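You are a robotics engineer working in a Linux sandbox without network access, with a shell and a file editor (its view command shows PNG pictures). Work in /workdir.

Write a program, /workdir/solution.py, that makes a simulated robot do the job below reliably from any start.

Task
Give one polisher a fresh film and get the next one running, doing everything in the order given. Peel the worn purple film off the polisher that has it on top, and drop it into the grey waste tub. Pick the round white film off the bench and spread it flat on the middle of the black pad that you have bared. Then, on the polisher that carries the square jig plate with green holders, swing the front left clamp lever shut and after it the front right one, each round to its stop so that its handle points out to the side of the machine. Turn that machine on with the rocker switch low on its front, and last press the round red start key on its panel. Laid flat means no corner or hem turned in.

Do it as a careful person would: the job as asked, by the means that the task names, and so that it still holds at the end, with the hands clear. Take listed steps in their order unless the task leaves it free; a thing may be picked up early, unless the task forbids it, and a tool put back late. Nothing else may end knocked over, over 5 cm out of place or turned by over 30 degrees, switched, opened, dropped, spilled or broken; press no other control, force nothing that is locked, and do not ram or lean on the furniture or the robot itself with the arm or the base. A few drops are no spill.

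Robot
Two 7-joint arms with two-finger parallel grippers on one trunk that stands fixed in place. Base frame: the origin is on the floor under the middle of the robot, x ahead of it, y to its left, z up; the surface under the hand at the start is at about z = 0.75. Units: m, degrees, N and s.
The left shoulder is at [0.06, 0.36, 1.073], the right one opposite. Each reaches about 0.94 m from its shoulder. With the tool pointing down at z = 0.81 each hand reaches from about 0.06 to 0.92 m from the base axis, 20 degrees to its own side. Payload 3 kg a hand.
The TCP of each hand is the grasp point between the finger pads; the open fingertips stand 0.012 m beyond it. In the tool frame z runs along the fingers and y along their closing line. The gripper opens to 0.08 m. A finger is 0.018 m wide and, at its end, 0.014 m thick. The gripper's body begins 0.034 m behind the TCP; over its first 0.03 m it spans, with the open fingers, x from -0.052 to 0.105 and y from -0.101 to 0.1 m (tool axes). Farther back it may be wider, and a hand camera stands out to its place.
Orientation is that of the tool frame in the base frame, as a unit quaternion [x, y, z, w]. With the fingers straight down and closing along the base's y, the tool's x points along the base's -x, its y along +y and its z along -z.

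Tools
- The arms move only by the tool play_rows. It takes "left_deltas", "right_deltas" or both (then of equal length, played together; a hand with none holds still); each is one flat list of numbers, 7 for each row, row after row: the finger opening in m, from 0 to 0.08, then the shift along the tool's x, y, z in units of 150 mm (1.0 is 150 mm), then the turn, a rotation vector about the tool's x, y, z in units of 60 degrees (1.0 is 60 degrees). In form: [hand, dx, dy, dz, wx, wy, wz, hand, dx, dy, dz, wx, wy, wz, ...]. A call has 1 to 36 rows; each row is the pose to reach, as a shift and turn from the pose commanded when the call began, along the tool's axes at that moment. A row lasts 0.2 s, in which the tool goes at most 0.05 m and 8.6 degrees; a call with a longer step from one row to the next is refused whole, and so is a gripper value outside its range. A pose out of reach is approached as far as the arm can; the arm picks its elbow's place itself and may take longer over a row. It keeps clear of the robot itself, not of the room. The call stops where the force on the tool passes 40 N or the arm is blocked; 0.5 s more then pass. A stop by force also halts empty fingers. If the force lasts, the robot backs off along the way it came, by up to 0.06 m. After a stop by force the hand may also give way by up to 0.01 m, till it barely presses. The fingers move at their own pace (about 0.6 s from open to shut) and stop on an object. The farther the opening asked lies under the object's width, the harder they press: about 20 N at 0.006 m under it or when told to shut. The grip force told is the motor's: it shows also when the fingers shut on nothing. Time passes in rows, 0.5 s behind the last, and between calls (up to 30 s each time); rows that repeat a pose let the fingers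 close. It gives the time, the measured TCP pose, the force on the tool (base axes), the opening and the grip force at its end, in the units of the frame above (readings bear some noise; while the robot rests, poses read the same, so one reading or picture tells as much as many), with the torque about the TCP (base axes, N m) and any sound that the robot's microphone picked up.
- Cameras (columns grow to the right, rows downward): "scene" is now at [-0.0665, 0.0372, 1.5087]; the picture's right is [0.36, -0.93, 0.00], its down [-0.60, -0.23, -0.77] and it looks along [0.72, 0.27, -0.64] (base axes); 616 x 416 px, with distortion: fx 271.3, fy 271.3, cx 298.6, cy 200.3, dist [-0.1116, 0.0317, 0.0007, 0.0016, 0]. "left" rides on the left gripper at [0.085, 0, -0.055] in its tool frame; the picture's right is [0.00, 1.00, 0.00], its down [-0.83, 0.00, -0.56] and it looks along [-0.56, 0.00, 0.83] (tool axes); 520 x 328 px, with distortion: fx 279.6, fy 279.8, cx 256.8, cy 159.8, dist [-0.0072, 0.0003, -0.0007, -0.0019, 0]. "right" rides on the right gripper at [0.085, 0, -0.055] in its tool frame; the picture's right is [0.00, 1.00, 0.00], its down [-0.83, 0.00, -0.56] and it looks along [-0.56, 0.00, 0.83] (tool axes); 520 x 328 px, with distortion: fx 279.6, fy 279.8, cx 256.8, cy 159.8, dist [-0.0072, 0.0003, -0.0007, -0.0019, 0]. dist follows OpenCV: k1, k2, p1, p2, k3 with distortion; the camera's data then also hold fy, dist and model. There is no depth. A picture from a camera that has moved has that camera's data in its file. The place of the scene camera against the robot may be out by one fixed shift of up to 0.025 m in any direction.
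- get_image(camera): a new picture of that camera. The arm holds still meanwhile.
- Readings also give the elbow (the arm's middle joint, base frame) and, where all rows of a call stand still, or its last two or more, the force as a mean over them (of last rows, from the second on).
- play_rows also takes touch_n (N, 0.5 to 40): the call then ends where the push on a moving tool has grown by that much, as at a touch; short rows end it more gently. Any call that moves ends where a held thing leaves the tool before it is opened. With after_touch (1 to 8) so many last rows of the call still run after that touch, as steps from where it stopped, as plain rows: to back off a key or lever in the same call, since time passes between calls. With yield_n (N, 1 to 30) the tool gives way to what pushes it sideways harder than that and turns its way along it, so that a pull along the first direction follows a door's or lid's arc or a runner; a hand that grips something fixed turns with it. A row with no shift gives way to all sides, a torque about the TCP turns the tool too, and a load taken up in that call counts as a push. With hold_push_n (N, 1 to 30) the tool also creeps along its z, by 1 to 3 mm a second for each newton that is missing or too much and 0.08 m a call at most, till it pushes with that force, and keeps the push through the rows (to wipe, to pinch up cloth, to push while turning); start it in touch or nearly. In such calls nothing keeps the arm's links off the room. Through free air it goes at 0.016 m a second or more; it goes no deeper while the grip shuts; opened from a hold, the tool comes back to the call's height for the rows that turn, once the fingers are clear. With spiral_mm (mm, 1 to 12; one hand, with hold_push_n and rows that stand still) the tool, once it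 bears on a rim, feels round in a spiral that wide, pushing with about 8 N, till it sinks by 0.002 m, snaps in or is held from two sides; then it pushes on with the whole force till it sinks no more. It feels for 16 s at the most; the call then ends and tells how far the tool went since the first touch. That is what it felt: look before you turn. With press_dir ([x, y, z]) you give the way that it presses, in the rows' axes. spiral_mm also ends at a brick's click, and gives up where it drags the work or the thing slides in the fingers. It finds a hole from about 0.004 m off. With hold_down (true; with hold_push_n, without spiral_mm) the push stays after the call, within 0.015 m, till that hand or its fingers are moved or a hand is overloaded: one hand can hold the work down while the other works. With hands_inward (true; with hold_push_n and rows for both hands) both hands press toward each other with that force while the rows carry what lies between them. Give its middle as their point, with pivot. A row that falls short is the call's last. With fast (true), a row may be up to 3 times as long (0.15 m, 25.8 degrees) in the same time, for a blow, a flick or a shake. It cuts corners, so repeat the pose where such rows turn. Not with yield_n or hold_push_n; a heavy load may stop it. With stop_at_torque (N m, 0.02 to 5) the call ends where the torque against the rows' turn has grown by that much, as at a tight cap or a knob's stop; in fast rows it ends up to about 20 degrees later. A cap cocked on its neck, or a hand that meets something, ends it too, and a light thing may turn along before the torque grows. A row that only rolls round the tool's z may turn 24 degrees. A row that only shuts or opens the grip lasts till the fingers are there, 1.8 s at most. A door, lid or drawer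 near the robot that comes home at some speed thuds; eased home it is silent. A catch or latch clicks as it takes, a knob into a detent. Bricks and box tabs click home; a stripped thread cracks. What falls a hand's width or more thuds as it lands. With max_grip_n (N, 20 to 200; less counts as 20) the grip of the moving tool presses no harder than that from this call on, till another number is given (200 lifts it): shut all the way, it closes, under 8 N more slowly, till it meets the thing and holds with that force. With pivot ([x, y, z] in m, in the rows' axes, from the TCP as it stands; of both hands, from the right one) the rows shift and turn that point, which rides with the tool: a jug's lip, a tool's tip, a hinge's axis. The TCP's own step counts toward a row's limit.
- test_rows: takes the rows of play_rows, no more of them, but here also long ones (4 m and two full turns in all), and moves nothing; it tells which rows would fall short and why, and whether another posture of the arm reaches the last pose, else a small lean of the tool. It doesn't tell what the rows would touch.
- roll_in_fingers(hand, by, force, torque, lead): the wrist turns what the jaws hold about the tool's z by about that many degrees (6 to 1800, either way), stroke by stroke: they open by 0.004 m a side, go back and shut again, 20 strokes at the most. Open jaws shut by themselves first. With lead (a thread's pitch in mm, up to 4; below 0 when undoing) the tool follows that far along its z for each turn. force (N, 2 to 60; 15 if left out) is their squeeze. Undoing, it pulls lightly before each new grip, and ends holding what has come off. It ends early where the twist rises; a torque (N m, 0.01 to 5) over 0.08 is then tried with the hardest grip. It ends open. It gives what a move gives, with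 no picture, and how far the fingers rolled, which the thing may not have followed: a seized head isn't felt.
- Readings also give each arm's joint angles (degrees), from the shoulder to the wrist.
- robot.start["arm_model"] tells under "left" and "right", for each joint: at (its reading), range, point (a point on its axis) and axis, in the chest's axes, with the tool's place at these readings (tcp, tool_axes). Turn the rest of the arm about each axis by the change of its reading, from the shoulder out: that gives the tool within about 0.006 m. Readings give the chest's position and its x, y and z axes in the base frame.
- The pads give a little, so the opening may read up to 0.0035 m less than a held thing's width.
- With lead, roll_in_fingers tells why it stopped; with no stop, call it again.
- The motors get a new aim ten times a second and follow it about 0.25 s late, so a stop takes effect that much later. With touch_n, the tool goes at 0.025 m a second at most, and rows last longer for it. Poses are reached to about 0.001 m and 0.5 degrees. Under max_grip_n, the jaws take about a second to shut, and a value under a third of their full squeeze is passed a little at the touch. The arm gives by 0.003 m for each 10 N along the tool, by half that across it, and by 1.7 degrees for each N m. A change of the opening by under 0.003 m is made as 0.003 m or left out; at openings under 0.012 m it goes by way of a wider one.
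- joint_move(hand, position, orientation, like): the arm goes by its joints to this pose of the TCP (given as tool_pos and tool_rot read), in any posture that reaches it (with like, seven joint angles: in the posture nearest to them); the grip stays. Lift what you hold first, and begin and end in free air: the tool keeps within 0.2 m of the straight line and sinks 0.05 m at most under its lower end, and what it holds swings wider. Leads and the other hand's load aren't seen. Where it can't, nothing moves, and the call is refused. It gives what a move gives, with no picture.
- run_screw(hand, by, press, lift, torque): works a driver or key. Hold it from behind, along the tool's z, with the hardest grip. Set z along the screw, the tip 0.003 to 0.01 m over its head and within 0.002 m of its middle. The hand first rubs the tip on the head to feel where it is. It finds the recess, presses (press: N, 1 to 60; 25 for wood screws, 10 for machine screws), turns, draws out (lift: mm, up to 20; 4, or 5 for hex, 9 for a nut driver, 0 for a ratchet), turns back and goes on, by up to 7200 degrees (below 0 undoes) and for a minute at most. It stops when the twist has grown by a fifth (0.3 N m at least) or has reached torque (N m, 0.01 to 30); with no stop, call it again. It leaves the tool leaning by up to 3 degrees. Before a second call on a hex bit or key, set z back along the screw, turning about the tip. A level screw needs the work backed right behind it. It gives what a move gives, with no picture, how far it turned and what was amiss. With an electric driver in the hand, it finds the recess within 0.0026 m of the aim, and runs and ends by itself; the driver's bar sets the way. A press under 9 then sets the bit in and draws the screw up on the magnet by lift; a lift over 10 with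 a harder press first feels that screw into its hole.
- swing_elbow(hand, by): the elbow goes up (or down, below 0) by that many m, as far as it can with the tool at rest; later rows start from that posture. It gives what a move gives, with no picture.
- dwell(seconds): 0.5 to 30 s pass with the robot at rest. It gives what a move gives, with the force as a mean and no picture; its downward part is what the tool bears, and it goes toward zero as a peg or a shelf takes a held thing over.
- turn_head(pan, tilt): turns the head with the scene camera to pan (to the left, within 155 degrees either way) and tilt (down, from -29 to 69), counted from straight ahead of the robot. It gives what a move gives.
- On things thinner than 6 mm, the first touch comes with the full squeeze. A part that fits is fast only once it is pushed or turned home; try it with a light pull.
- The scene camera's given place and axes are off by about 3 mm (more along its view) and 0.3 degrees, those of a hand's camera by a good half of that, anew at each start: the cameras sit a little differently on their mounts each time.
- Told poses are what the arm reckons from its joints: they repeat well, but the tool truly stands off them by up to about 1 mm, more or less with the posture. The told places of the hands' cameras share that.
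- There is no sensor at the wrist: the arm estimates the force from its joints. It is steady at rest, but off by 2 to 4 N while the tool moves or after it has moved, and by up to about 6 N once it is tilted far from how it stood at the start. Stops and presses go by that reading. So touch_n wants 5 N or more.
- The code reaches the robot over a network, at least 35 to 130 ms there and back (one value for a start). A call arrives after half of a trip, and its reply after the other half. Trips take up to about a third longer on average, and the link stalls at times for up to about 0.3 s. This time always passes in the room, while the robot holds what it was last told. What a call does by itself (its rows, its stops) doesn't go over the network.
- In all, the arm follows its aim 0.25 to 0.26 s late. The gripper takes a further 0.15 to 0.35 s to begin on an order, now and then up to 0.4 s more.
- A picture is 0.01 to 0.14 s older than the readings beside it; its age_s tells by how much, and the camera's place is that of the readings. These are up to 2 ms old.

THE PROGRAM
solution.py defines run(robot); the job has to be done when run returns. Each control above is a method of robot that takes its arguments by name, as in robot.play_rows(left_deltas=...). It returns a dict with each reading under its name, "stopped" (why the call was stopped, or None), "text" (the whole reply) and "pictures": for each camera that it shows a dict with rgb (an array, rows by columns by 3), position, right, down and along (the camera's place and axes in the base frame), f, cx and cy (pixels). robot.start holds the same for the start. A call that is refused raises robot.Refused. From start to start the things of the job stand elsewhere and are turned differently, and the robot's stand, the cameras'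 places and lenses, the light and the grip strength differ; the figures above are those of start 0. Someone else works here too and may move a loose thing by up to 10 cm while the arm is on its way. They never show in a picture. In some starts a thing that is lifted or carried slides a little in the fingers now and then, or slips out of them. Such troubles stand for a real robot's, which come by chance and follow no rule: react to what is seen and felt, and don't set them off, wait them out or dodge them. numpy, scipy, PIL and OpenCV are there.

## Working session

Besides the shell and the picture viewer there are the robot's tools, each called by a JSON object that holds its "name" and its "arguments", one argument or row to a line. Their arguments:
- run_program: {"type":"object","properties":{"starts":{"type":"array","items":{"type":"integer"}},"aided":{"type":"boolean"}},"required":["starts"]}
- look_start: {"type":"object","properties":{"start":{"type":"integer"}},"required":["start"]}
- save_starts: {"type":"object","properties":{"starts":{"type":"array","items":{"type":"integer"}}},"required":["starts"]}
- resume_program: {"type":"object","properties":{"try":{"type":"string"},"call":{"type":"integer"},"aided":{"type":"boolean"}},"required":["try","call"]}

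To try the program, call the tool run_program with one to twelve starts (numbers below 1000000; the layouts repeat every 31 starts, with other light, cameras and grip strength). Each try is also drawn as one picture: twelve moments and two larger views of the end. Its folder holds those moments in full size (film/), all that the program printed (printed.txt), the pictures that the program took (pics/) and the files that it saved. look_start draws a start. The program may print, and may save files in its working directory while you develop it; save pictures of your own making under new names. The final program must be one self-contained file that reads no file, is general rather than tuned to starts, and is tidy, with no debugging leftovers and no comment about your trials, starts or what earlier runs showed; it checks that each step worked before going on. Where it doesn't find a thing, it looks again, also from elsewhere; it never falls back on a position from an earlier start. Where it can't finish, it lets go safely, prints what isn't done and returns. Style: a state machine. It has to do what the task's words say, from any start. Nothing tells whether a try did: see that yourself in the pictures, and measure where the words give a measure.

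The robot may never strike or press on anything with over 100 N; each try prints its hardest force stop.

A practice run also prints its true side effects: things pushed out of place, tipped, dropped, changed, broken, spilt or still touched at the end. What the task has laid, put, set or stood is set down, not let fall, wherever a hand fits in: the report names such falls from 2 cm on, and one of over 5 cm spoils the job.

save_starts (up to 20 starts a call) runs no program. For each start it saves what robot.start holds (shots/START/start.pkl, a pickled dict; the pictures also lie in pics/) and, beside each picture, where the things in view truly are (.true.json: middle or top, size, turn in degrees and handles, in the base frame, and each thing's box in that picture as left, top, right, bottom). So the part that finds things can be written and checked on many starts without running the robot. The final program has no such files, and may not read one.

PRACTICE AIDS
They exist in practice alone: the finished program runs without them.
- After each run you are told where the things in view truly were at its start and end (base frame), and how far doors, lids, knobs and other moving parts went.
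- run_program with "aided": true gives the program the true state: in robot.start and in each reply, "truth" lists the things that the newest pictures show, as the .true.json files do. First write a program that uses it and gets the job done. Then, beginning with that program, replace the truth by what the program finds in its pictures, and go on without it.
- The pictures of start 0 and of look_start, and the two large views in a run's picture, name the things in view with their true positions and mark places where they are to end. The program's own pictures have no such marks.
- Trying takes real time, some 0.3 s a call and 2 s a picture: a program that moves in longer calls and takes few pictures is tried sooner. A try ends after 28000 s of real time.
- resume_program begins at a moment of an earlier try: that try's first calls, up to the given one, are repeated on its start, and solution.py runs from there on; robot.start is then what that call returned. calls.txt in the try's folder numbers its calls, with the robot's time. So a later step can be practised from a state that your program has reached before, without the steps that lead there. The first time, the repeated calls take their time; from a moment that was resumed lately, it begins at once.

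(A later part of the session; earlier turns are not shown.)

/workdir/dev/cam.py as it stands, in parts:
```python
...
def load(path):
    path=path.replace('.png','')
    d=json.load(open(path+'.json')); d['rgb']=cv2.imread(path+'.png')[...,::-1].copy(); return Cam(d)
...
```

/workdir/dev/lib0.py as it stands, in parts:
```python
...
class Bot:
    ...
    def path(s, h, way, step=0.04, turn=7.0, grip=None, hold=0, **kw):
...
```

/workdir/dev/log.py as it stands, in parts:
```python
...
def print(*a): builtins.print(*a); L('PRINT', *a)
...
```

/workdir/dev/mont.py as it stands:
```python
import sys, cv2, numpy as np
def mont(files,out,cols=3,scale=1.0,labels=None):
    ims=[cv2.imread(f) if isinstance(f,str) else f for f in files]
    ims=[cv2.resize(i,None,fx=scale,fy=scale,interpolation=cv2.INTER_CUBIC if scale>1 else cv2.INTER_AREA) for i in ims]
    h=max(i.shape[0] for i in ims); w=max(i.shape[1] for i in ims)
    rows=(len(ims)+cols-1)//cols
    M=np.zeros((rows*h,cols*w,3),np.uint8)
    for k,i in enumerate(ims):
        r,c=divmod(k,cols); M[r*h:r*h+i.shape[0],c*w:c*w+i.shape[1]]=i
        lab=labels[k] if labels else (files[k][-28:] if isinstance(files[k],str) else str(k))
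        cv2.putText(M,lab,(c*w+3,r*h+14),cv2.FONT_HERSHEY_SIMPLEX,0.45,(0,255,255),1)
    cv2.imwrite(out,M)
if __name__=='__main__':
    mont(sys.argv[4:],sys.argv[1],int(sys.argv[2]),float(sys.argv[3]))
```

View /workdir/dev/m1.png

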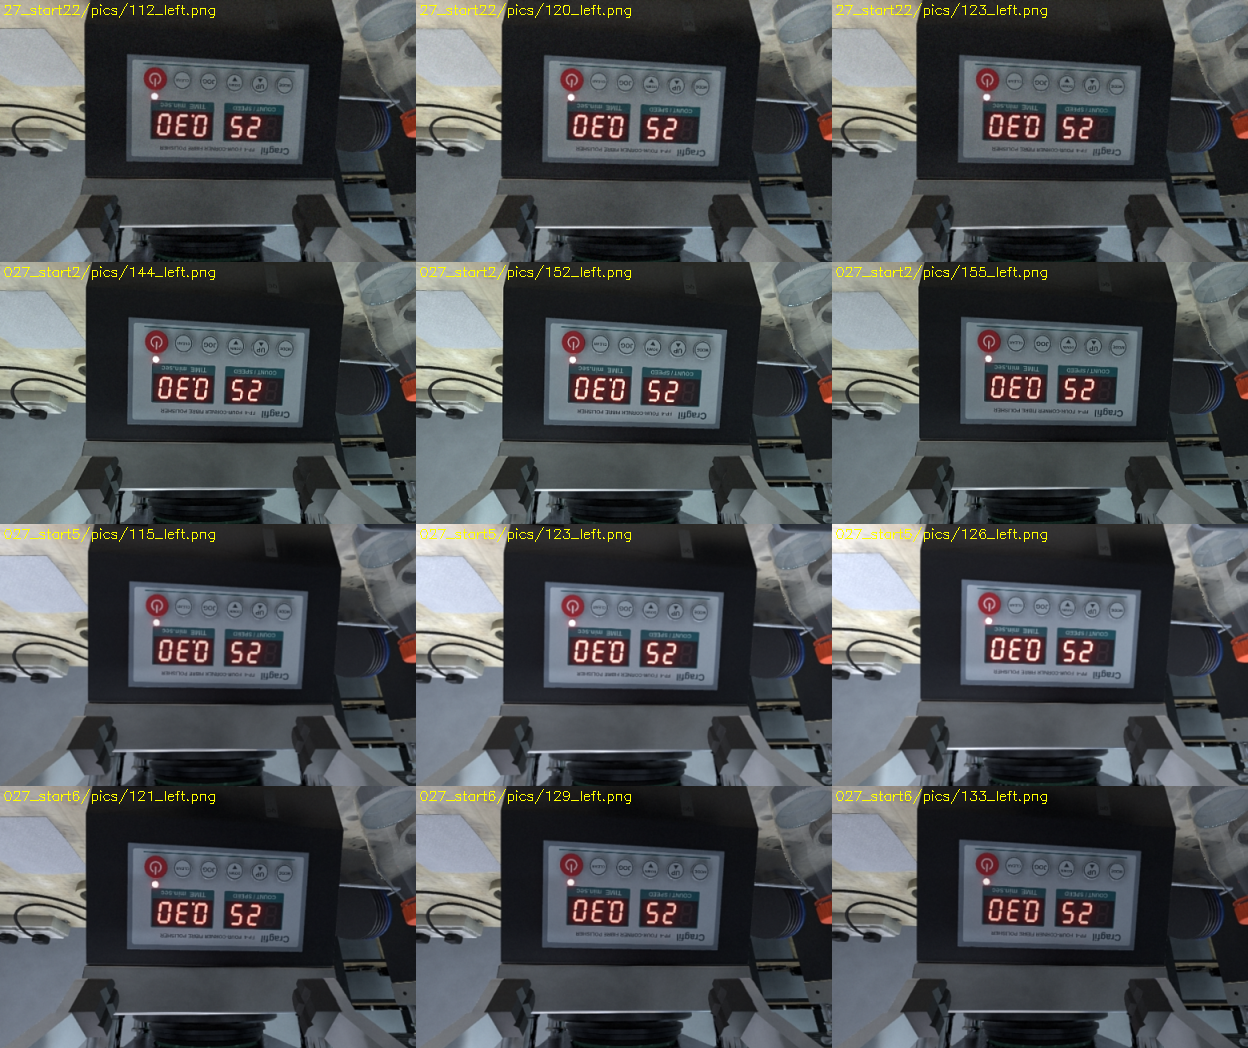

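```bash
cd /workdir; awk '/STATE peel/{p=1} /STATE dump/{p=0} p' runs/027_start2/log.txt | cut -c1-290; ls runs/027_start2/pics | head -50 | tr '\n' ' '; python3 - <<'E'
import json,glob
for s in (22,2,5,6):
    for f in sorted(glob.glob(f'runs/027_start{s}/pics/*.true.json'))[-5:]:
        t=json.load(open(f)); t=t if isinstance(t,list) else t.get('things',t)
        print(f,[ {k:v for k,v in x.items() if k in('centre','angle','value','at','turned_to','yaw')} for x in t if x['name']=='platen'])
E
```

```text
STATE peel t=10
    8 l n4  [0.6148, 0.4181, 1.0692] F [-1.0, 0.1, 0.0] g 0.08 q [0, 1, -6, 116, 0, 61, -6]    film [0.612, 0.419, 1.019] top 1.019 c [0, 0, 0, 0] o 1.00
    9 l n4  [0.6142, 0.4189, 1.043] F [-0.4, -0.3, 1.4] g 0.08 q [0, 3, -6, 118, 0, 57, -6]    film [0.612, 0.419, 1.019] top 1.019 c [0, 0, 0, 0] o 1.00
   10 l n6  [0.6145, 0.4188, 1.0322] F [-0.9, -0.8, 7.9] g 0.0799 q [0, 3, -6, 119, 0, 56, -6]    film [0.612, 0.419, 1.019] top 1.019 c [0, 0, 0, 0] o 1.00
   11 l n1  [0.6143, 0.4193, 1.0321] F [1.5, 0.1, 6.9] g 0.0395 q [0, 3, -6, 119, 0, 56, -6]    film [0.612, 0.417, 1.019] top 1.019 c [0, 0, 0, 0] o 1.00
   12 l n1  [0.6142, 0.418, 1.0322] F [0.7, 0.1, 7.1] g 0.0014 q [0, 3, -6, 119, 0, 56, -6]    film [0.612, 0.414, 1.019] top 1.019 c [0, 0, 0, 0] o 1.00
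   13 l n2  [0.6138, 0.418, 1.0384] F [-0.3, 0.7, -1.9] g 0.0 q [0, 3, -6, 119, 0, 57, -6]    film [0.612, 0.414, 1.019] top 1.019 c [0, 0, 0, 0] o 1.00
   14 l n3  [0.6145, 0.4185, 1.059] F [0.3, -1.3, -1.1] g 0.0 q [0, 2, -6, 117, 0, 59, -6]    film [0.612, 0.414, 1.019] top 1.019 c [0, 0, 0, 0] o 1.00
   15 l n3  [0.6141, 0.4187, 1.135] F [-0.5, -0.1, 0.1] g 0.0 q [0, 0, -6, 109, 0, 71, -6]    film [0.612, 0.414, 1.019] top 1.019 c [0, 0, 0, 0] o 1.00
   16 l n7  [0.378, 0.4193, 1.1353] F [-1.2, -1.3, -0.9] g 0.0 q [-2, -42, -6, 147, -4, 76, -6]    film [0.612, 0.414, 1.019] top 1.019 c [0, 0, 0, 0] o 1.00
   17 l n5  [0.3775, 0.2681, 1.1189] F [-2.5, 0.5, 0.6] g 0.0 q [4, -27, 7, 136, 6, 90, 9]    film [0.612, 0.414, 1.019] top 1.019 c [0, 0, 0, 0] o 1.00
   18 image left
STATE find_worn t=30
   19 l n5  [0.3779, 0.4221, 1.1345] F [-0.8, 0.2, 1.5] g 0.0797 q [-3, -42, -6, 146, -4, 77, -6]    film [0.612, 0.414, 1.019] top 1.019 c [0, 0, 0, 0] o 1.00
   20 l n7  [0.5829, 0.4203, 1.1444] F [-0.6, -0.8, -0.4] g 0.0797 q [0, -6, -5, 114, 0, 71, -6]    film [0.612, 0.414, 1.019] top 1.019 c [0, 0, 0, 0] o 1.00
   21 image left
STATE peel t=34
   22 l n4  [0.6141, 0.4136, 1.0691] F [-0.3, -0.5, -0.8] g 0.0797 q [0, 1, -5, 116, 0, 61, -5]    film [0.612, 0.414, 1.019] top 1.019 c [0, 0, 0, 0] o 1.00
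   23 l n4  [0.6141, 0.4136, 1.042] F [-0.3, -0.2, 1.2] g 0.0797 q [0, 3, -5, 119, 0, 57, -5]    film [0.612, 0.414, 1.019] top 1.019 c [0, 0, 0, 0] o 1.00
   24 l n6  [0.6147, 0.4133, 1.0324] F [-1.0, 0.8, 5.8] g 0.0797 q [0, 3, -5, 119, 0, 56, -5]    film [0.613, 0.414, 1.019] top 1.019 c [0, 0, 0, 0] o 1.00
   25 l n3  [0.6152, 0.4133, 1.0323] F [-1.0, 0.7, 6.9] g 0.0797 q [0, 3, -5, 119, 0, 56, -5]    film [0.613, 0.414, 1.019] top 1.019 c [0, 0, 0, 0] o 1.00
   26 l n1  [0.6151, 0.4131, 1.0323] F [-0.9, 0.8, 7.5] g 0.0395 q [0, 3, -5, 119, 0, 56, -5]    film [0.613, 0.414, 1.02] top 1.027 c [-1, -1, -1, -1] o 1.00
   27 l n1  [0.6156, 0.4134, 1.0323] F [-0.5, 0.9, 8.8] g 0.0016 q [0, 3, -5, 119, 0, 55, -5]    film [0.614, 0.414, 1.025] top 1.046 c [-6, 6, -3, 7] o 0.68
   28 l n2  [0.6146, 0.4135, 1.0375] F [-0.8, 1.4, -0.7] g 0.0016 q [0, 3, -5, 119, 0, 57, -5]    film [0.613, 0.414, 1.027] top 1.048 c [-8, -8, -8, -2] o 0.68
   29 l n3  [0.6142, 0.4136, 1.0593] F [-0.4, -0.5, -0.2] g 0.0016 q [0, 2, -5, 117, 0, 60, -5]    film [0.612, 0.414, 1.043] top 1.068 c [-16, -14, -17, -16] o 0.55
   30 l n3  [0.6146, 0.4127, 1.135] F [-0.7, -0.4, 0.5] g 0.0016 q [0, 0, -5, 109, 0, 70, -5]    film [0.613, 0.413, 1.118] top 1.143 c [-16, -11, -16, -12] o 0.47
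   31 l n7  [0.575, 0.414, 1.1349] F [-1.3, -0.9, 1.1] g 0.0016 q [0, -7, -5, 117, 0, 70, -5]  STOP stopped in row 3 (left hand): the force on the tool passed its limit a  film [0.573, 0.414, 1.118] top 1.143 c [-16, -11, -17, -13] o 0.48
PRINT Could not peel the purple film off: the left hand met something on its way.
STATE find_worn t=48
   32 l n2  [0.5829, 0.42, 1.1438] F [-0.1, -0.1, -2.2] g 0.0796 q [0, -6, -5, 114, 0, 71, -6]    film [0.609, 0.473, 1.022] top 1.033 c [-10, 2, -3, -4] o 1.00
   33 image left
STATE peel t=50
   34 l n4  [0.6193, 0.4451, 1.0694] F [-1.8, -1.7, -1.5] g 0.0796 q [-1, 3, -7, 114, 0, 61, -9]    film [0.609, 0.473, 1.022] top 1.033 c [-10, 2, -3, -4] o 1.00
   35 l n4  [0.619, 0.4443, 1.0424] F [-1.3, -0.9, -0.8] g 0.0796 q [-1, 4, -7, 117, 0, 58, -9]    film [0.609, 0.473, 1.022] top 1.033 c [-10, 2, -3, -4] o 1.00
   36 l n6  [0.6189, 0.4443, 1.0318] F [-1.1, -0.1, 5.9] g 0.0796 q [-1, 5, -6, 118, 0, 56, -8]    film [0.61, 0.472, 1.024] top 1.039 c [3, 8, -1, -6] o 1.00
   37 l n1  [0.6194, 0.4453, 1.0317] F [-1.7, 1.9, 5.9] g 0.04 q [-1, 5, -7, 118, 0, 56, -9]    film [0.61, 0.462, 1.026] top 1.051 c [-5, 23, 24, -6] o 0.78
   38 l n1  [0.6191, 0.4464, 1.0321] F [-1.4, 3.2, 7.0] g 0.0044 q [-1, 5, -7, 118, 0, 56, -9]    film [0.611, 0.453, 1.028] top 1.054 c [7, 25, 24, -3] o 0.60
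   39 l n2  [0.6181, 0.4437, 1.0387] F [-0.4, 0.6, 0.7] g 0.0038 q [-1, 4, -6, 117, 0, 57, -9]    film [0.61, 0.45, 1.032] top 1.061 c [-11, 28, 27, -15] o 0.61
   40 l n3  [0.6198, 0.4449, 1.0585] F [0.4, -0.2, -0.5] g 0.0037 q [-1, 3, -6, 115, 0, 60, -9]    film [0.611, 0.451, 1.048] top 1.081 c [-14, 33, 30, -28] o 0.53
   41 l n3  [0.6193, 0.4444, 1.1354] F [-1.2, -0.6, 0.5] g 0.0036 q [-1, 1, -6, 107, 0, 71, -8]    film [0.611, 0.45, 1.124] top 1.158 c [-14, 34, 31, -30] o 0.50
   42 l n8  [0.3779, 0.4459, 1.1342] F [-0.1, 1.0, -0.3] g 0.0036 q [-5, -42, -7, 147, -5, 75, -9]    film [0.369, 0.451, 1.123] top 1.157 c [-16, 34, 31, -30] o 0.49
   43 l n6  [0.3773, 0.2678, 1.1205] F [0.1, -0.7, 1.5] g 0.0036 q [3, -27, 8, 136, 7, 91, 8]    film [0.365, 0.273, 1.113] top 1.153 c [0, 40, 18, -43] o 0.44
   44 image left
000_left.json 000_left.png 000_right.json 000_right.png 000_scene.json 000_scene.png 005_left.json 005_left.png 008_left.json 008_left.png 023_left.json 023_left.png 027_left.json 027_left.png 042_left.json 042_left.png 056_left.json 056_left.png 058_left.json 058_left.png 061_left.json 061_left.png 067_left.json 067_left.png 070_left.json 070_left.png 074_left.json 074_left.png 086_left.json 086_left.png 098_left.json 098_left.png 108_left.json 108_left.png 115_right.json 115_right.png 136_left.json 136_left.png 144_left.json 144_left.png 152_left.json 152_left.png 155_left.json 155_left.png 158_left.json 158_left.png 
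```

```bash
cd /workdir; python3 - <<'E'
import sys,glob,re; sys.path.insert(0,'dev')
from mont import mont
fs=[]
for s in (22,2,5,6):
    L=open(f'runs/027_start{s}/log.txt').read().split('\n')
    n=0;st=None;idx=[]
    for l in L:
        if l.startswith('STATE'): st=l.split()[1]
        if 'image left' in l:
            n+=1
            if st=='dump': idx.append(n)
    P=sorted(glob.glob(f'runs/027_start{s}/pics/*_left.png'))
    fs+=[P[i] for i in idx[-3:]]
mont(fs,'dev/m1.png',3,0.8)
E
```

```text
(no output)
```

View /workdir/dev/m1.png

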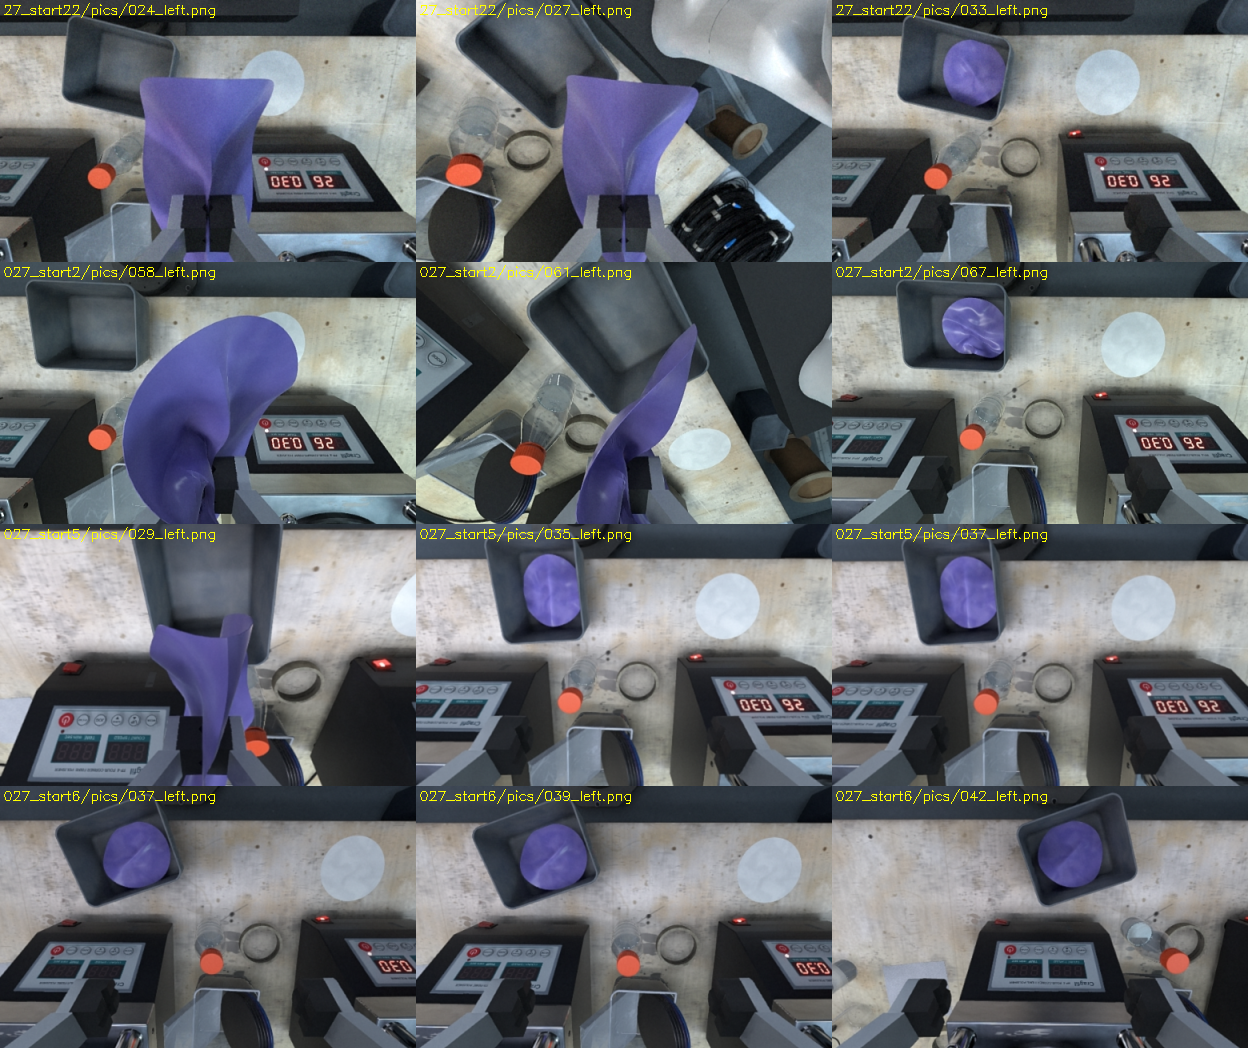

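```bash
cd /workdir; for s in 22 2 5 6; do echo == $s; awk '/STATE pick/{p=1} /STATE left_lever/{p=0} p' runs/027_start$s/log.txt | grep -v image | sed 's/ q \[[^]]*\]//' | cut -c1-170; done | head -130; cat dev/vis.py dev/truth.py
```

```text
== 22
STATE pick t=41
   30 l n6  [0.2905, 0.45, 0.9003] F [0.9, -0.4, 0.6] g 0.0796    film [0.29, 0.45, 0.75] top 0.750 c [0, 0, 0, 0] o 1.00
   31 l n7  [0.2912, 0.4512, 0.7996] F [0.8, 2.1, -0.1] g 0.0796    film [0.29, 0.45, 0.75] top 0.750 c [0, 0, 0, 0] o 1.00
  FIT FILM [0.2925 0.4516 0.75   0.    ] match 0.97 err [2.5 1.6]
   33 l n2  [0.2927, 0.4513, 0.783] F [0.0, 1.7, -0.6] g 0.0796    film [0.29, 0.45, 0.75] top 0.750 c [0, 0, 0, 0] o 1.00
   34 swing_elbow -0.21099999999999985 [0.095, 0.039, 1.1191] 
   35 l n3  [0.2927, 0.452, 0.7727] F [0.3, 1.4, -0.7] g 0.0796    film [0.29, 0.45, 0.75] top 0.750 c [0, 0, 0, 0] o 1.00
   36 l n6  [0.2918, 0.4514, 0.7636] F [0.7, 1.7, 1.2] g 0.0796    film [0.29, 0.45, 0.75] top 0.750 c [0, 0, 0, 0] o 1.00
   37 l n1  [0.2917, 0.4517, 0.7636] F [0.0, 1.3, 5.5] g 0.067    film [0.29, 0.45, 0.754] top 0.770 c [8, -4, -4, -4] o 0.97
   38 l n1  [0.2919, 0.4515, 0.7636] F [0.0, 1.8, 5.9] g 0.0544    film [0.289, 0.449, 0.755] top 0.776 c [10, -5, -5, -5] o 0.87
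   39 l n1  [0.292, 0.4519, 0.7637] F [0.4, 1.5, 6.1] g 0.0418    film [0.289, 0.448, 0.757] top 0.781 c [9, -7, -7, -6] o 0.76
   40 l n1  [0.2923, 0.4509, 0.7676] F [0.4, 2.4, -1.2] g 0.032    film [0.29, 0.449, 0.764] top 0.784 c [-1, -14, -13, -9] o 0.66
   41 l n4  [0.2921, 0.4516, 0.7897] F [-0.6, 0.9, -1.4] g 0.032    film [0.289, 0.451, 0.784] top 0.804 c [-12, -14, -13, -21] o 0.59
  FIT FILM [0.3174 0.48   0.75   0.    ] match 0.26 err [28.4 29. ]
STATE lay t=58
   43 swing_elbow 0.2798999999999998 [0.1771, 0.3109, 1.374] 
   44 l n7  [0.3267, 0.4512, 0.9297] F [-0.1, 1.5, 1.5] g 0.032    film [0.323, 0.451, 0.924] top 0.953 c [-6, -5, -18, -29] o 0.58
   45 l n10 [0.327, 0.4705, 1.1351] F [1.0, 0.4, -1.2] g 0.032    film [0.323, 0.47, 1.129] top 1.156 c [-7, -5, -17, -28] o 0.59
   46 l n11 [0.5639, 0.4704, 1.1356] F [0.2, 1.6, 0.5] g 0.032    film [0.561, 0.47, 1.129] top 1.149 c [-12, -13, -12, -20] o 0.58
   47 l n7  [0.5641, 0.4703, 1.0652] F [1.2, 1.4, 0.3] g 0.032    film [0.561, 0.47, 1.059] top 1.079 c [-12, -14, -13, -21] o 0.58
   48 l n1  [0.5641, 0.4703, 1.0653] F [1.1, 1.4, 0.2] g 0.05    film [0.558, 0.476, 1.024] top 1.034 c [1, -5, 1, -4] o 1.00
   49 l n1  [0.5641, 0.4703, 1.0653] F [1.2, 1.4, 0.3] g 0.08    film [0.558, 0.476, 1.024] top 1.034 c [1, -5, 1, -4] o 1.00
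STATE centre t=72
   50 l n3  [0.5634, 0.4708, 1.135] F [0.5, 1.6, -0.1] g 0.08    film [0.558, 0.476, 1.024] top 1.034 c [1, -5, 1, -4] o 1.00
   51 l n2  [0.532, 0.4713, 1.1449] F [0.0, 0.5, -0.1] g 0.08    film [0.558, 0.476, 1.024] top 1.034 c [1, -5, 1, -4] o 1.00
  FIT FILM [0.5594 0.4771 1.019  0.    ] match 0.72 err [1.4 1.1]
   53 l n4  [0.5616, 0.4734, 1.0682] F [0.3, 0.6, -0.7] g 0.06    film [0.558, 0.476, 1.024] top 1.034 c [1, -5, 1, -4] o 1.00
   54 l n4  [0.5617, 0.4734, 1.0421] F [0.1, 1.8, -0.8] g 0.06    film [0.558, 0.476, 1.024] top 1.034 c [1, -5, 1, -4] o 1.00
   55 l n6  [0.5623, 0.4737, 1.0319] F [0.1, 1.8, 4.6] g 0.06    film [0.558, 0.476, 1.021] top 1.026 c [3, -2, 3, -1] o 1.00
   56 l n4  [0.5655, 0.4686, 1.0321] F [-1.3, 4.7, 4.0] g 0.0596    film [0.561, 0.472, 1.02] top 1.025 c [5, -1, 3, 0] o 1.00
   57 l n4  [0.566, 0.4665, 1.0551] F [0.3, 0.9, -1.5] g 0.06    film [0.561, 0.471, 1.023] top 1.029 c [4, -4, 1, -4] o 1.00
STATE centre t=82
   58 l n3  [0.5657, 0.4672, 1.1348] F [0.4, 1.1, -1.3] g 0.06    film [0.561, 0.471, 1.023] top 1.029 c [4, -4, 1, -4] o 1.00
   59 l n2  [0.5327, 0.4716, 1.1449] F [0.3, 0.3, -0.5] g 0.06    film [0.561, 0.471, 1.023] top 1.029 c [4, -4, 1, -4] o 1.00
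  FIT FILM [0.5644 0.4723 1.019  0.    ] match 0.87 err [3.4 1.3]
   61 l n7  [0.3272, 0.4709, 1.1352] F [0.0, -0.1, -0.3] g 0.08    film [0.561, 0.471, 1.023] top 1.029 c [4, -4, 1, -4] o 1.00
   62 l n5  [0.3271, 0.4177, 1.25] F [0.1, 1.2, -1.0] g 0.08    film [0.561, 0.471, 1.023] top 1.029 c [4, -4, 1, -4] o 1.00
   63 joint_move  [-0.1251, 0.3229, 1.3391] 
== 2
STATE pick t=84
   56 l n6  [0.3417, 0.3999, 0.9008] F [-2.2, -0.9, -0.2] g 0.0798    film [0.34, 0.4, 0.75] top 0.750 c [0, 0, 0, 0] o 1.00
   57 l n7  [0.3413, 0.4007, 0.7996] F [-0.4, 0.8, -2.1] g 0.0798    film [0.34, 0.4, 0.75] top 0.750 c [0, 0, 0, 0] o 1.00
  FIT FILM [0.3419 0.4002 0.75   0.    ] match 0.97 err [1.9 0.2]
   59 l n2  [0.3416, 0.4004, 0.783] F [-0.3, 0.0, -1.5] g 0.0798    film [0.34, 0.4, 0.75] top 0.750 c [0, 0, 0, 0] o 1.00
   60 swing_elbow -0.19509999999999983 [0.0679, 0.039, 1.1299] 
   61 l n2  [0.3421, 0.3998, 0.7729] F [-1.8, 0.1, 0.0] g 0.0798    film [0.34, 0.4, 0.75] top 0.750 c [0, 0, 0, 0] o 1.00
   62 l n6  [0.342, 0.4015, 0.7631] F [-2.6, -0.8, 6.0] g 0.0796    film [0.34, 0.4, 0.75] top 0.750 c [0, 0, 0, 0] o 1.00
   63 l n1  [0.3423, 0.4012, 0.7631] F [-2.5, 0.3, 5.9] g 0.0675    film [0.34, 0.399, 0.754] top 0.764 c [6, -4, -4, -4] o 0.97
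   64 l n1  [0.3418, 0.4016, 0.7632] F [-2.6, -0.1, 6.3] g 0.0552    film [0.34, 0.399, 0.755] top 0.772 c [8, -5, -5, -5] o 0.84
   65 l n1  [0.3419, 0.4014, 0.7632] F [-1.7, -0.1, 5.1] g 0.0412    film [0.34, 0.401, 0.757] top 0.780 c [17, -7, -7, -7] o 0.73
   66 l n1  [0.3418, 0.4014, 0.768] F [-1.6, 0.7, 0.3] g 0.0314    film [0.341, 0.399, 0.764] top 0.781 c [-2, -14, -14, -14] o 0.67
   67 l n4  [0.3418, 0.4001, 0.7891] F [-0.7, -1.0, -0.5] g 0.0313    film [0.341, 0.399, 0.786] top 0.810 c [-11, -11, -21, -21] o 0.48
  FIT FILM [0.3803 0.4265 0.75   0.    ] match 0.31 err [39.3 27.5]
STATE lay t=104
   69 swing_elbow 0.266 [0.1789, 0.312, 1.373] 
   70 l n7  [0.3769, 0.3995, 0.9305] F [-0.5, 0.5, 0.1] g 0.0313    film [0.376, 0.398, 0.927] top 0.953 c [-9, -8, -23, -23] o 0.48
   71 l n10 [0.3782, 0.4199, 1.1347] F [-1.3, -0.6, -0.8] g 0.0313    film [0.377, 0.418, 1.131] top 1.157 c [-9, -9, -22, -22] o 0.48
   72 l n11 [0.6139, 0.4184, 1.1366] F [-1.3, 0.4, -0.7] g 0.0313    film [0.613, 0.417, 1.133] top 1.157 c [-11, -10, -21, -21] o 0.49
   73 l n7  [0.6139, 0.4185, 1.0654] F [0.7, 0.5, 1.1] g 0.0313    film [0.613, 0.417, 1.062] top 1.086 c [-11, -10, -21, -21] o 0.49
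   74 l n1  [0.6138, 0.4186, 1.0654] F [0.6, 0.4, 1.2] g 0.0503    film [0.602, 0.41, 1.024] top 1.031 c [1, -1, 1, -3] o 1.00
   75 l n1  [0.6138, 0.4186, 1.0654] F [0.6, 0.4, 1.2] g 0.08    film [0.602, 0.41, 1.024] top 1.031 c [1, -1, 1, -3] o 1.00
STATE centre t=119
   76 l n3  [0.614, 0.4191, 1.1353] F [-2.0, -1.1, 0.1] g 0.08    film [0.602, 0.41, 1.024] top 1.031 c [1, -1, 1, -3] o 1.00
   77 l n2  [0.5835, 0.421, 1.1439] F [-0.3, -1.0, -0.1] g 0.08    film [0.602, 0.41, 1.024] top 1.031 c [1, -1, 1, -3] o 1.00
  FIT FILM [0.6042 0.41   1.019  0.    ] match 0.83 err [ 2.2 -0. ]
   79 l n3  [0.6082, 0.4147, 1.0692] F [-0.6, -0.2, -0.6] g 0.06    film [0.602, 0.41, 1.024] top 1.031 c [1, -1, 1, -3] o 1.00
   80 l n4  [0.6099, 0.4142, 1.043] F [-0.8, -0.3, -0.5] g 0.06    film [0.602, 0.41, 1.024] top 1.031 c [1, -1, 1, -3] o 1.00
   81 l n6  [0.6092, 0.4145, 1.0321] F [-1.2, -0.1, 4.1] g 0.06    film [0.603, 0.41, 1.02] top 1.026 c [6, 0, 3, -1] o 1.00
   82 l n5  [0.6183, 0.4219, 1.0321] F [-3.6, -3.4, 6.9] g 0.0599    film [0.612, 0.418, 1.02] top 1.025 c [5, 1, 3, -1] o 1.00
   83 l n4  [0.6184, 0.4231, 1.0545] F [-1.9, -1.2, -2.5] g 0.06    film [0.612, 0.419, 1.022] top 1.028 c [4, -2, 2, -3] o 1.00
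STATE centre t=129
   84 l n4  [0.6182, 0.4237, 1.1355] F [-0.9, -0.9, -0.5] g 0.06    film [0.612, 0.419, 1.022] top 1.028 c [4, -2, 2, -3] o 1.00
   85 l n2  [0.5829, 0.4206, 1.1437] F [-0.1, 0.4, 0.2] g 0.06    film [0.612, 0.419, 1.022] top 1.028 c [4, -2, 2, -3] o 1.00
  FIT FILM [0.614  0.4189 1.019  0.    ] match 0.85 err [ 2.  -0.1]
   87 l n7  [0.3776, 0.421, 1.1353] F [-0.9, -1.3, 1.2] g 0.08    film [0.612, 0.419, 1.022] top 1.028 c [4, -2, 2, -3] o 1.00
   88 l n5  [0.3773, 0.3683, 1.2492] F [-1.0, -0.5, 0.3] g 0.08    film [0.612, 0.419, 1.022] top 1.028 c [4, -2, 2, -3] o 1.00
   89 joint_move  [-0.091, 0.3599, 1.362] 
== 5
STATE pick t=50
   33 l n6  [0.3878, 0.3997, 0.9] F [-1.0, 1.2, -0.2] g 0.0798    film [0.39, 0.4, 0.75] top 0.750 c [0, 0, 0, 0] o 1.00
   34 l n7  [0.3887, 0.3988, 0.7999] F [-1.6, 0.3, -1.3] g 0.0798    film [0.39, 0.4, 0.75] top 0.750 c [0, 0, 0, 0] o 1.00
  FIT FILM [0.3889 0.3992 0.75   0.    ] match 0.96 err [-1.1 -0.8]
   36 l n2  [0.3886, 0.3987, 0.7834] F [-0.9, 1.5, -1.3] g 0.0798    film [0.39, 0.4, 0.75] top 0.750 c [0, 0, 0, 0] o 1.00
   37 swing_elbow -0.2489999999999999 [0.156, 0.11, 1.2599] 
   38 l n3  [0.3889, 0.3995, 0.7735] F [-1.2, 0.3, -1.0] g 0.0798    film [0.39, 0.4, 0.75] top 0.750 c [0, 0, 0, 0] o 1.00
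   39 l n6  [0.3882, 0.3988, 0.763] F [-0.4, 0.2, 0.9] g 0.0799    film [0.39, 0.4, 0.75] top 0.750 c [0, 0, 0, 0] o 1.00
   40 l n1  [0.3896, 0.399, 0.7632] F [-0.3, 2.0, 4.9] g 0.0683    film [0.391, 0.4, 0.754] top 0.762 c [-4, 7, 8, -4] o 0.97
   41 l n1  [0.3893, 0.3992, 0.7632] F [-0.7, 1.0, 8.0] g 0.0548    film [0.391, 0.399, 0.756] top 0.768 c [-6, 9, 9, -6] o 0.84
   42 l n1  [0.3893, 0.399, 0.7632] F [0.0, 1.5, 5.0] g 0.041    film [0.391, 0.399, 0.758] top 0.776 c [-8, 7, 16, -8] o 0.71
   43 l n1  [0.3892, 0.3988, 0.7667] F [-0.6, 1.4, 0.3] g 0.0311    film [0.392, 0.402, 0.761] top 0.789 c [-9, 5, 4, -11] o 0.72
   44 l n4  [0.388, 0.3988, 0.7901] F [-1.0, 1.7, -1.5] g 0.0311    film [0.391, 0.401, 0.779] top 0.810 c [-4, 3, -17, -21] o 0.63
  FIT FILM [0.4117 0.3776 0.75   0.    ] match -0.03 err [ 20.7 -23.4]
STATE lay t=68
   46 l n7  [0.426, 0.399, 0.9301] F [-0.6, 1.4, -1.8] g 0.031    film [0.429, 0.401, 0.92] top 0.952 c [-6, -3, -24, -26] o 0.53
   47 l n10 [0.4249, 0.4179, 1.135] F [-1.3, 1.3, -2.1] g 0.031    film [0.428, 0.42, 1.124] top 1.157 c [-6, -2, -23, -25] o 0.54
   48 l n11 [0.6603, 0.4171, 1.1346] F [-1.4, 0.9, -1.1] g 0.031    film [0.663, 0.419, 1.124] top 1.157 c [-6, -3, -24, -25] o 0.54
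   49 l n7  [0.6607, 0.4176, 1.0655] F [-1.6, -0.1, -1.6] g 0.031    film [0.663, 0.419, 1.055] top 1.087 c [-5, -3, -24, -24] o 0.54
   50 l n1  [0.6607, 0.4176, 1.0656] F [-1.6, -0.1, -1.6] g 0.05    film [0.655, 0.42, 1.026] top 1.032 c [-2, -3, 1, 4] o 1.00
   51 l n1  [0.6607, 0.4176, 1.0656] F [-1.6, -0.1, -1.7] g 0.08    film [0.655, 0.42, 1.026] top 1.032 c [-2, -3, 1, 4] o 1.00
STATE centre t=80
   52 l n3  [0.6608, 0.4173, 1.1353] F [-0.8, 0.3, -1.2] g 0.08    film [0.655, 0.42, 1.026] top 1.032 c [-2, -3, 1, 4] o 1.00
   53 l n2  [0.6305, 0.4194, 1.1434] F [-0.5, 0.0, 0.0] g 0.08    film [0.655, 0.42, 1.026] top 1.032 c [-2, -3, 1, 4] o 1.00
  FIT FILM [0.6556 0.4184 1.019  0.    ] match 0.91 err [ 0.6 -1.6]
   55 l n3  [0.6574, 0.4179, 1.0697] F [0.0, -0.2, -0.3] g 0.06    film [0.655, 0.42, 1.026] top 1.032 c [-2, -3, 1, 4] o 1.00
   56 l n4  [0.6583, 0.4176, 1.0423] F [-0.3, -0.1, -0.5] g 0.06    film [0.655, 0.42, 1.026] top 1.032 c [-2, -3, 1, 4] o 1.00
   57 l n6  [0.6586, 0.4189, 1.0321] F [-0.2, -1.2, 4.8] g 0.06    film [0.656, 0.42, 1.021] top 1.025 c [-2, 0, 2, -2] o 1.00
   58 l n3  [0.6622, 0.4182, 1.032] F [-3.2, -0.4, 4.3] g 0.0601    film [0.66, 0.42, 1.021] top 1.024 c [-2, 2, 1, -2] o 1.00
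   59 l n4  [0.6629, 0.4183, 1.0554] F [-1.1, 0.1, -2.7] g 0.06    film [0.66, 0.419, 1.022] top 1.030 c [-2, -2, 5, 8] o 1.00
STATE centre t=90
   60 l n3  [0.6631, 0.418, 1.1349] F [-2.2, 0.4, -0.7] g 0.06    film [0.66, 0.419, 1.022] top 1.030 c [-2, -2, 5, 8] o 1.00
   61 l n2  [0.6301, 0.4188, 1.1439] F [-0.7, 1.0, -1.2] g 0.06    film [0.66, 0.419, 1.022] top 1.030 c [-2, -2, 5, 8] o 1.00
  FIT FILM [0.6587 0.4182 1.019  0.    ] match 0.87 err [-1.3 -0.8]
   63 l n7  [0.425, 0.4188, 1.1366] F [-2.0, 1.4, -2.3] g 0.08    film [0.66, 0.419, 1.022] top 1.030 c [-2, -2, 5, 8] o 1.00
   64 l n5  [0.4259, 0.3664, 1.2503] F [-0.4, 1.2, -0.3] g 0.08    film [0.66, 0.419, 1.022] top 1.030 c [-2, -2, 5, 8] o 1.00
   65 joint_move  [-0.0448, 0.3611, 1.382] 
== 6
STATE pick t=53
   37 l n6  [0.49, 0.4007, 0.8997] F [0.0, -0.2, -0.2] g 0.0795    film [0.49, 0.4, 0.75] top 0.750 c [0, 0, 0, 0] o 1.00
   38 l n6  [0.4907, 0.4012, 0.7998] F [0.7, 0.9, -0.2] g 0.0795    film [0.49, 0.4, 0.75] top 0.750 c [0, 0, 0, 0] o 1.00
  FIT FILM [0.4915 0.4002 0.75   0.    ] match 0.97 err [1.5 0.2]
   40 l n2  [0.4923, 0.4004, 0.7831] F [1.0, 0.2, 0.0] g 0.0795    film [0.49, 0.4, 0.75] top 0.750 c [0, 0, 0, 0] o 1.00
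   41 swing_elbow -0.2258 [0.146, 0.6559, 1.1801] 
   42 l n3  [0.4914, 0.4, 0.7727] F [0.8, -0.6, 0.1] g 0.0795    film [0.49, 0.4, 0.75] top 0.750 c [0, 0, 0, 0] o 1.00
   43 l n6  [0.4914, 0.4001, 0.7633] F [-0.3, 0.8, 5.9] g 0.0795    film [0.49, 0.4, 0.75] top 0.750 c [0, 0, 0, 0] o 1.00
   44 l n1  [0.4918, 0.4002, 0.7634] F [0.1, -0.3, 4.2] g 0.0659    film [0.49, 0.406, 0.75] top 0.750 c [0, 0, 0, 0] o 1.00
   45 l n1  [0.4922, 0.3993, 0.7635] F [-0.3, -0.1, 5.7] g 0.056    film [0.491, 0.406, 0.754] top 0.764 c [-4, -4, -4, -4] o 0.99
   46 l n1  [0.4917, 0.3997, 0.7635] F [1.2, 0.3, 5.5] g 0.0426    film [0.49, 0.408, 0.755] top 0.768 c [-5, -4, -5, -3] o 0.90
   47 l n1  [0.4913, 0.4001, 0.7675] F [0.6, 0.5, -0.1] g 0.0298    film [0.49, 0.407, 0.76] top 0.780 c [-10, -10, -9, -10] o 0.77
   48 l n4  [0.4914, 0.4003, 0.7898] F [0.0, 0.2, -0.8] g 0.0318    film [0.49, 0.404, 0.777] top 0.796 c [-17, -11, -7, -20] o 0.74
import sys, json, pickle, time
sys.path.insert(0,'/workdir/dev')
exec(open('/workdir/src/a_head.py').read()+open('/workdir/src/b_vision.py').read())
from truth import truth
def loadv(path):
    path=path.replace('.png','')
    d=json.load(open(path+'.json')); d['rgb']=cv2.imread(path+'.png')[...,::-1].copy(); v=View(d); v.rgb=d['rgb']; return v
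def draw(v,outline,place,col=(0,255,0),im=None):
    im=np.ascontiguousarray(v.rgb[...,::-1]) if im is None else im
    for u in v.pixels(to_base(place,outline.points)):
        if np.isfinite(u).all() and np.abs(u).max()<3000: cv2.circle(im,(int(round(u[0])),int(round(u[1]))),1,col,-1)
    return im
np.set_printoptions(precision=4,suppress=True,linewidth=200)
import json, glob, numpy as np
def truth(s):
    T={}
    for c in ('scene','left','right'):
        d=json.load(open(f'/workdir/shots/{s}/pics/000_{c}.true.json'))
        for t in (d if isinstance(d,list) else d['things']):
            n=t['name']
            if n=='polishing film': n='purple' if t['centre'][2]>0.9 else 'white'
            T.setdefault(n,t)
    return T
if __name__=='__main__':
    import pickle
    for s in range(31):
        T=truth(s); st=pickle.load(open(f'/workdir/shots/{s}/start.pkl','rb'))
        p=np.array(T['purple']['centre']); w=np.array(T['white']['centre']) if 'white' in T else p*np.nan; t=T.get('waste water tub')
        print(s,'seat',p[:2],'white-seat',(w-p)[:2].round(3),'tub-seat',(np.array(t['centre'])-p)[:2].round(3),'yaw',t['yaw'],'tub',t['centre'][:2],'L',np.round(st['left_tool_pos'],2),'R',np.round(st['right_tool_pos'],2),st['head pan, tilt'])
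```

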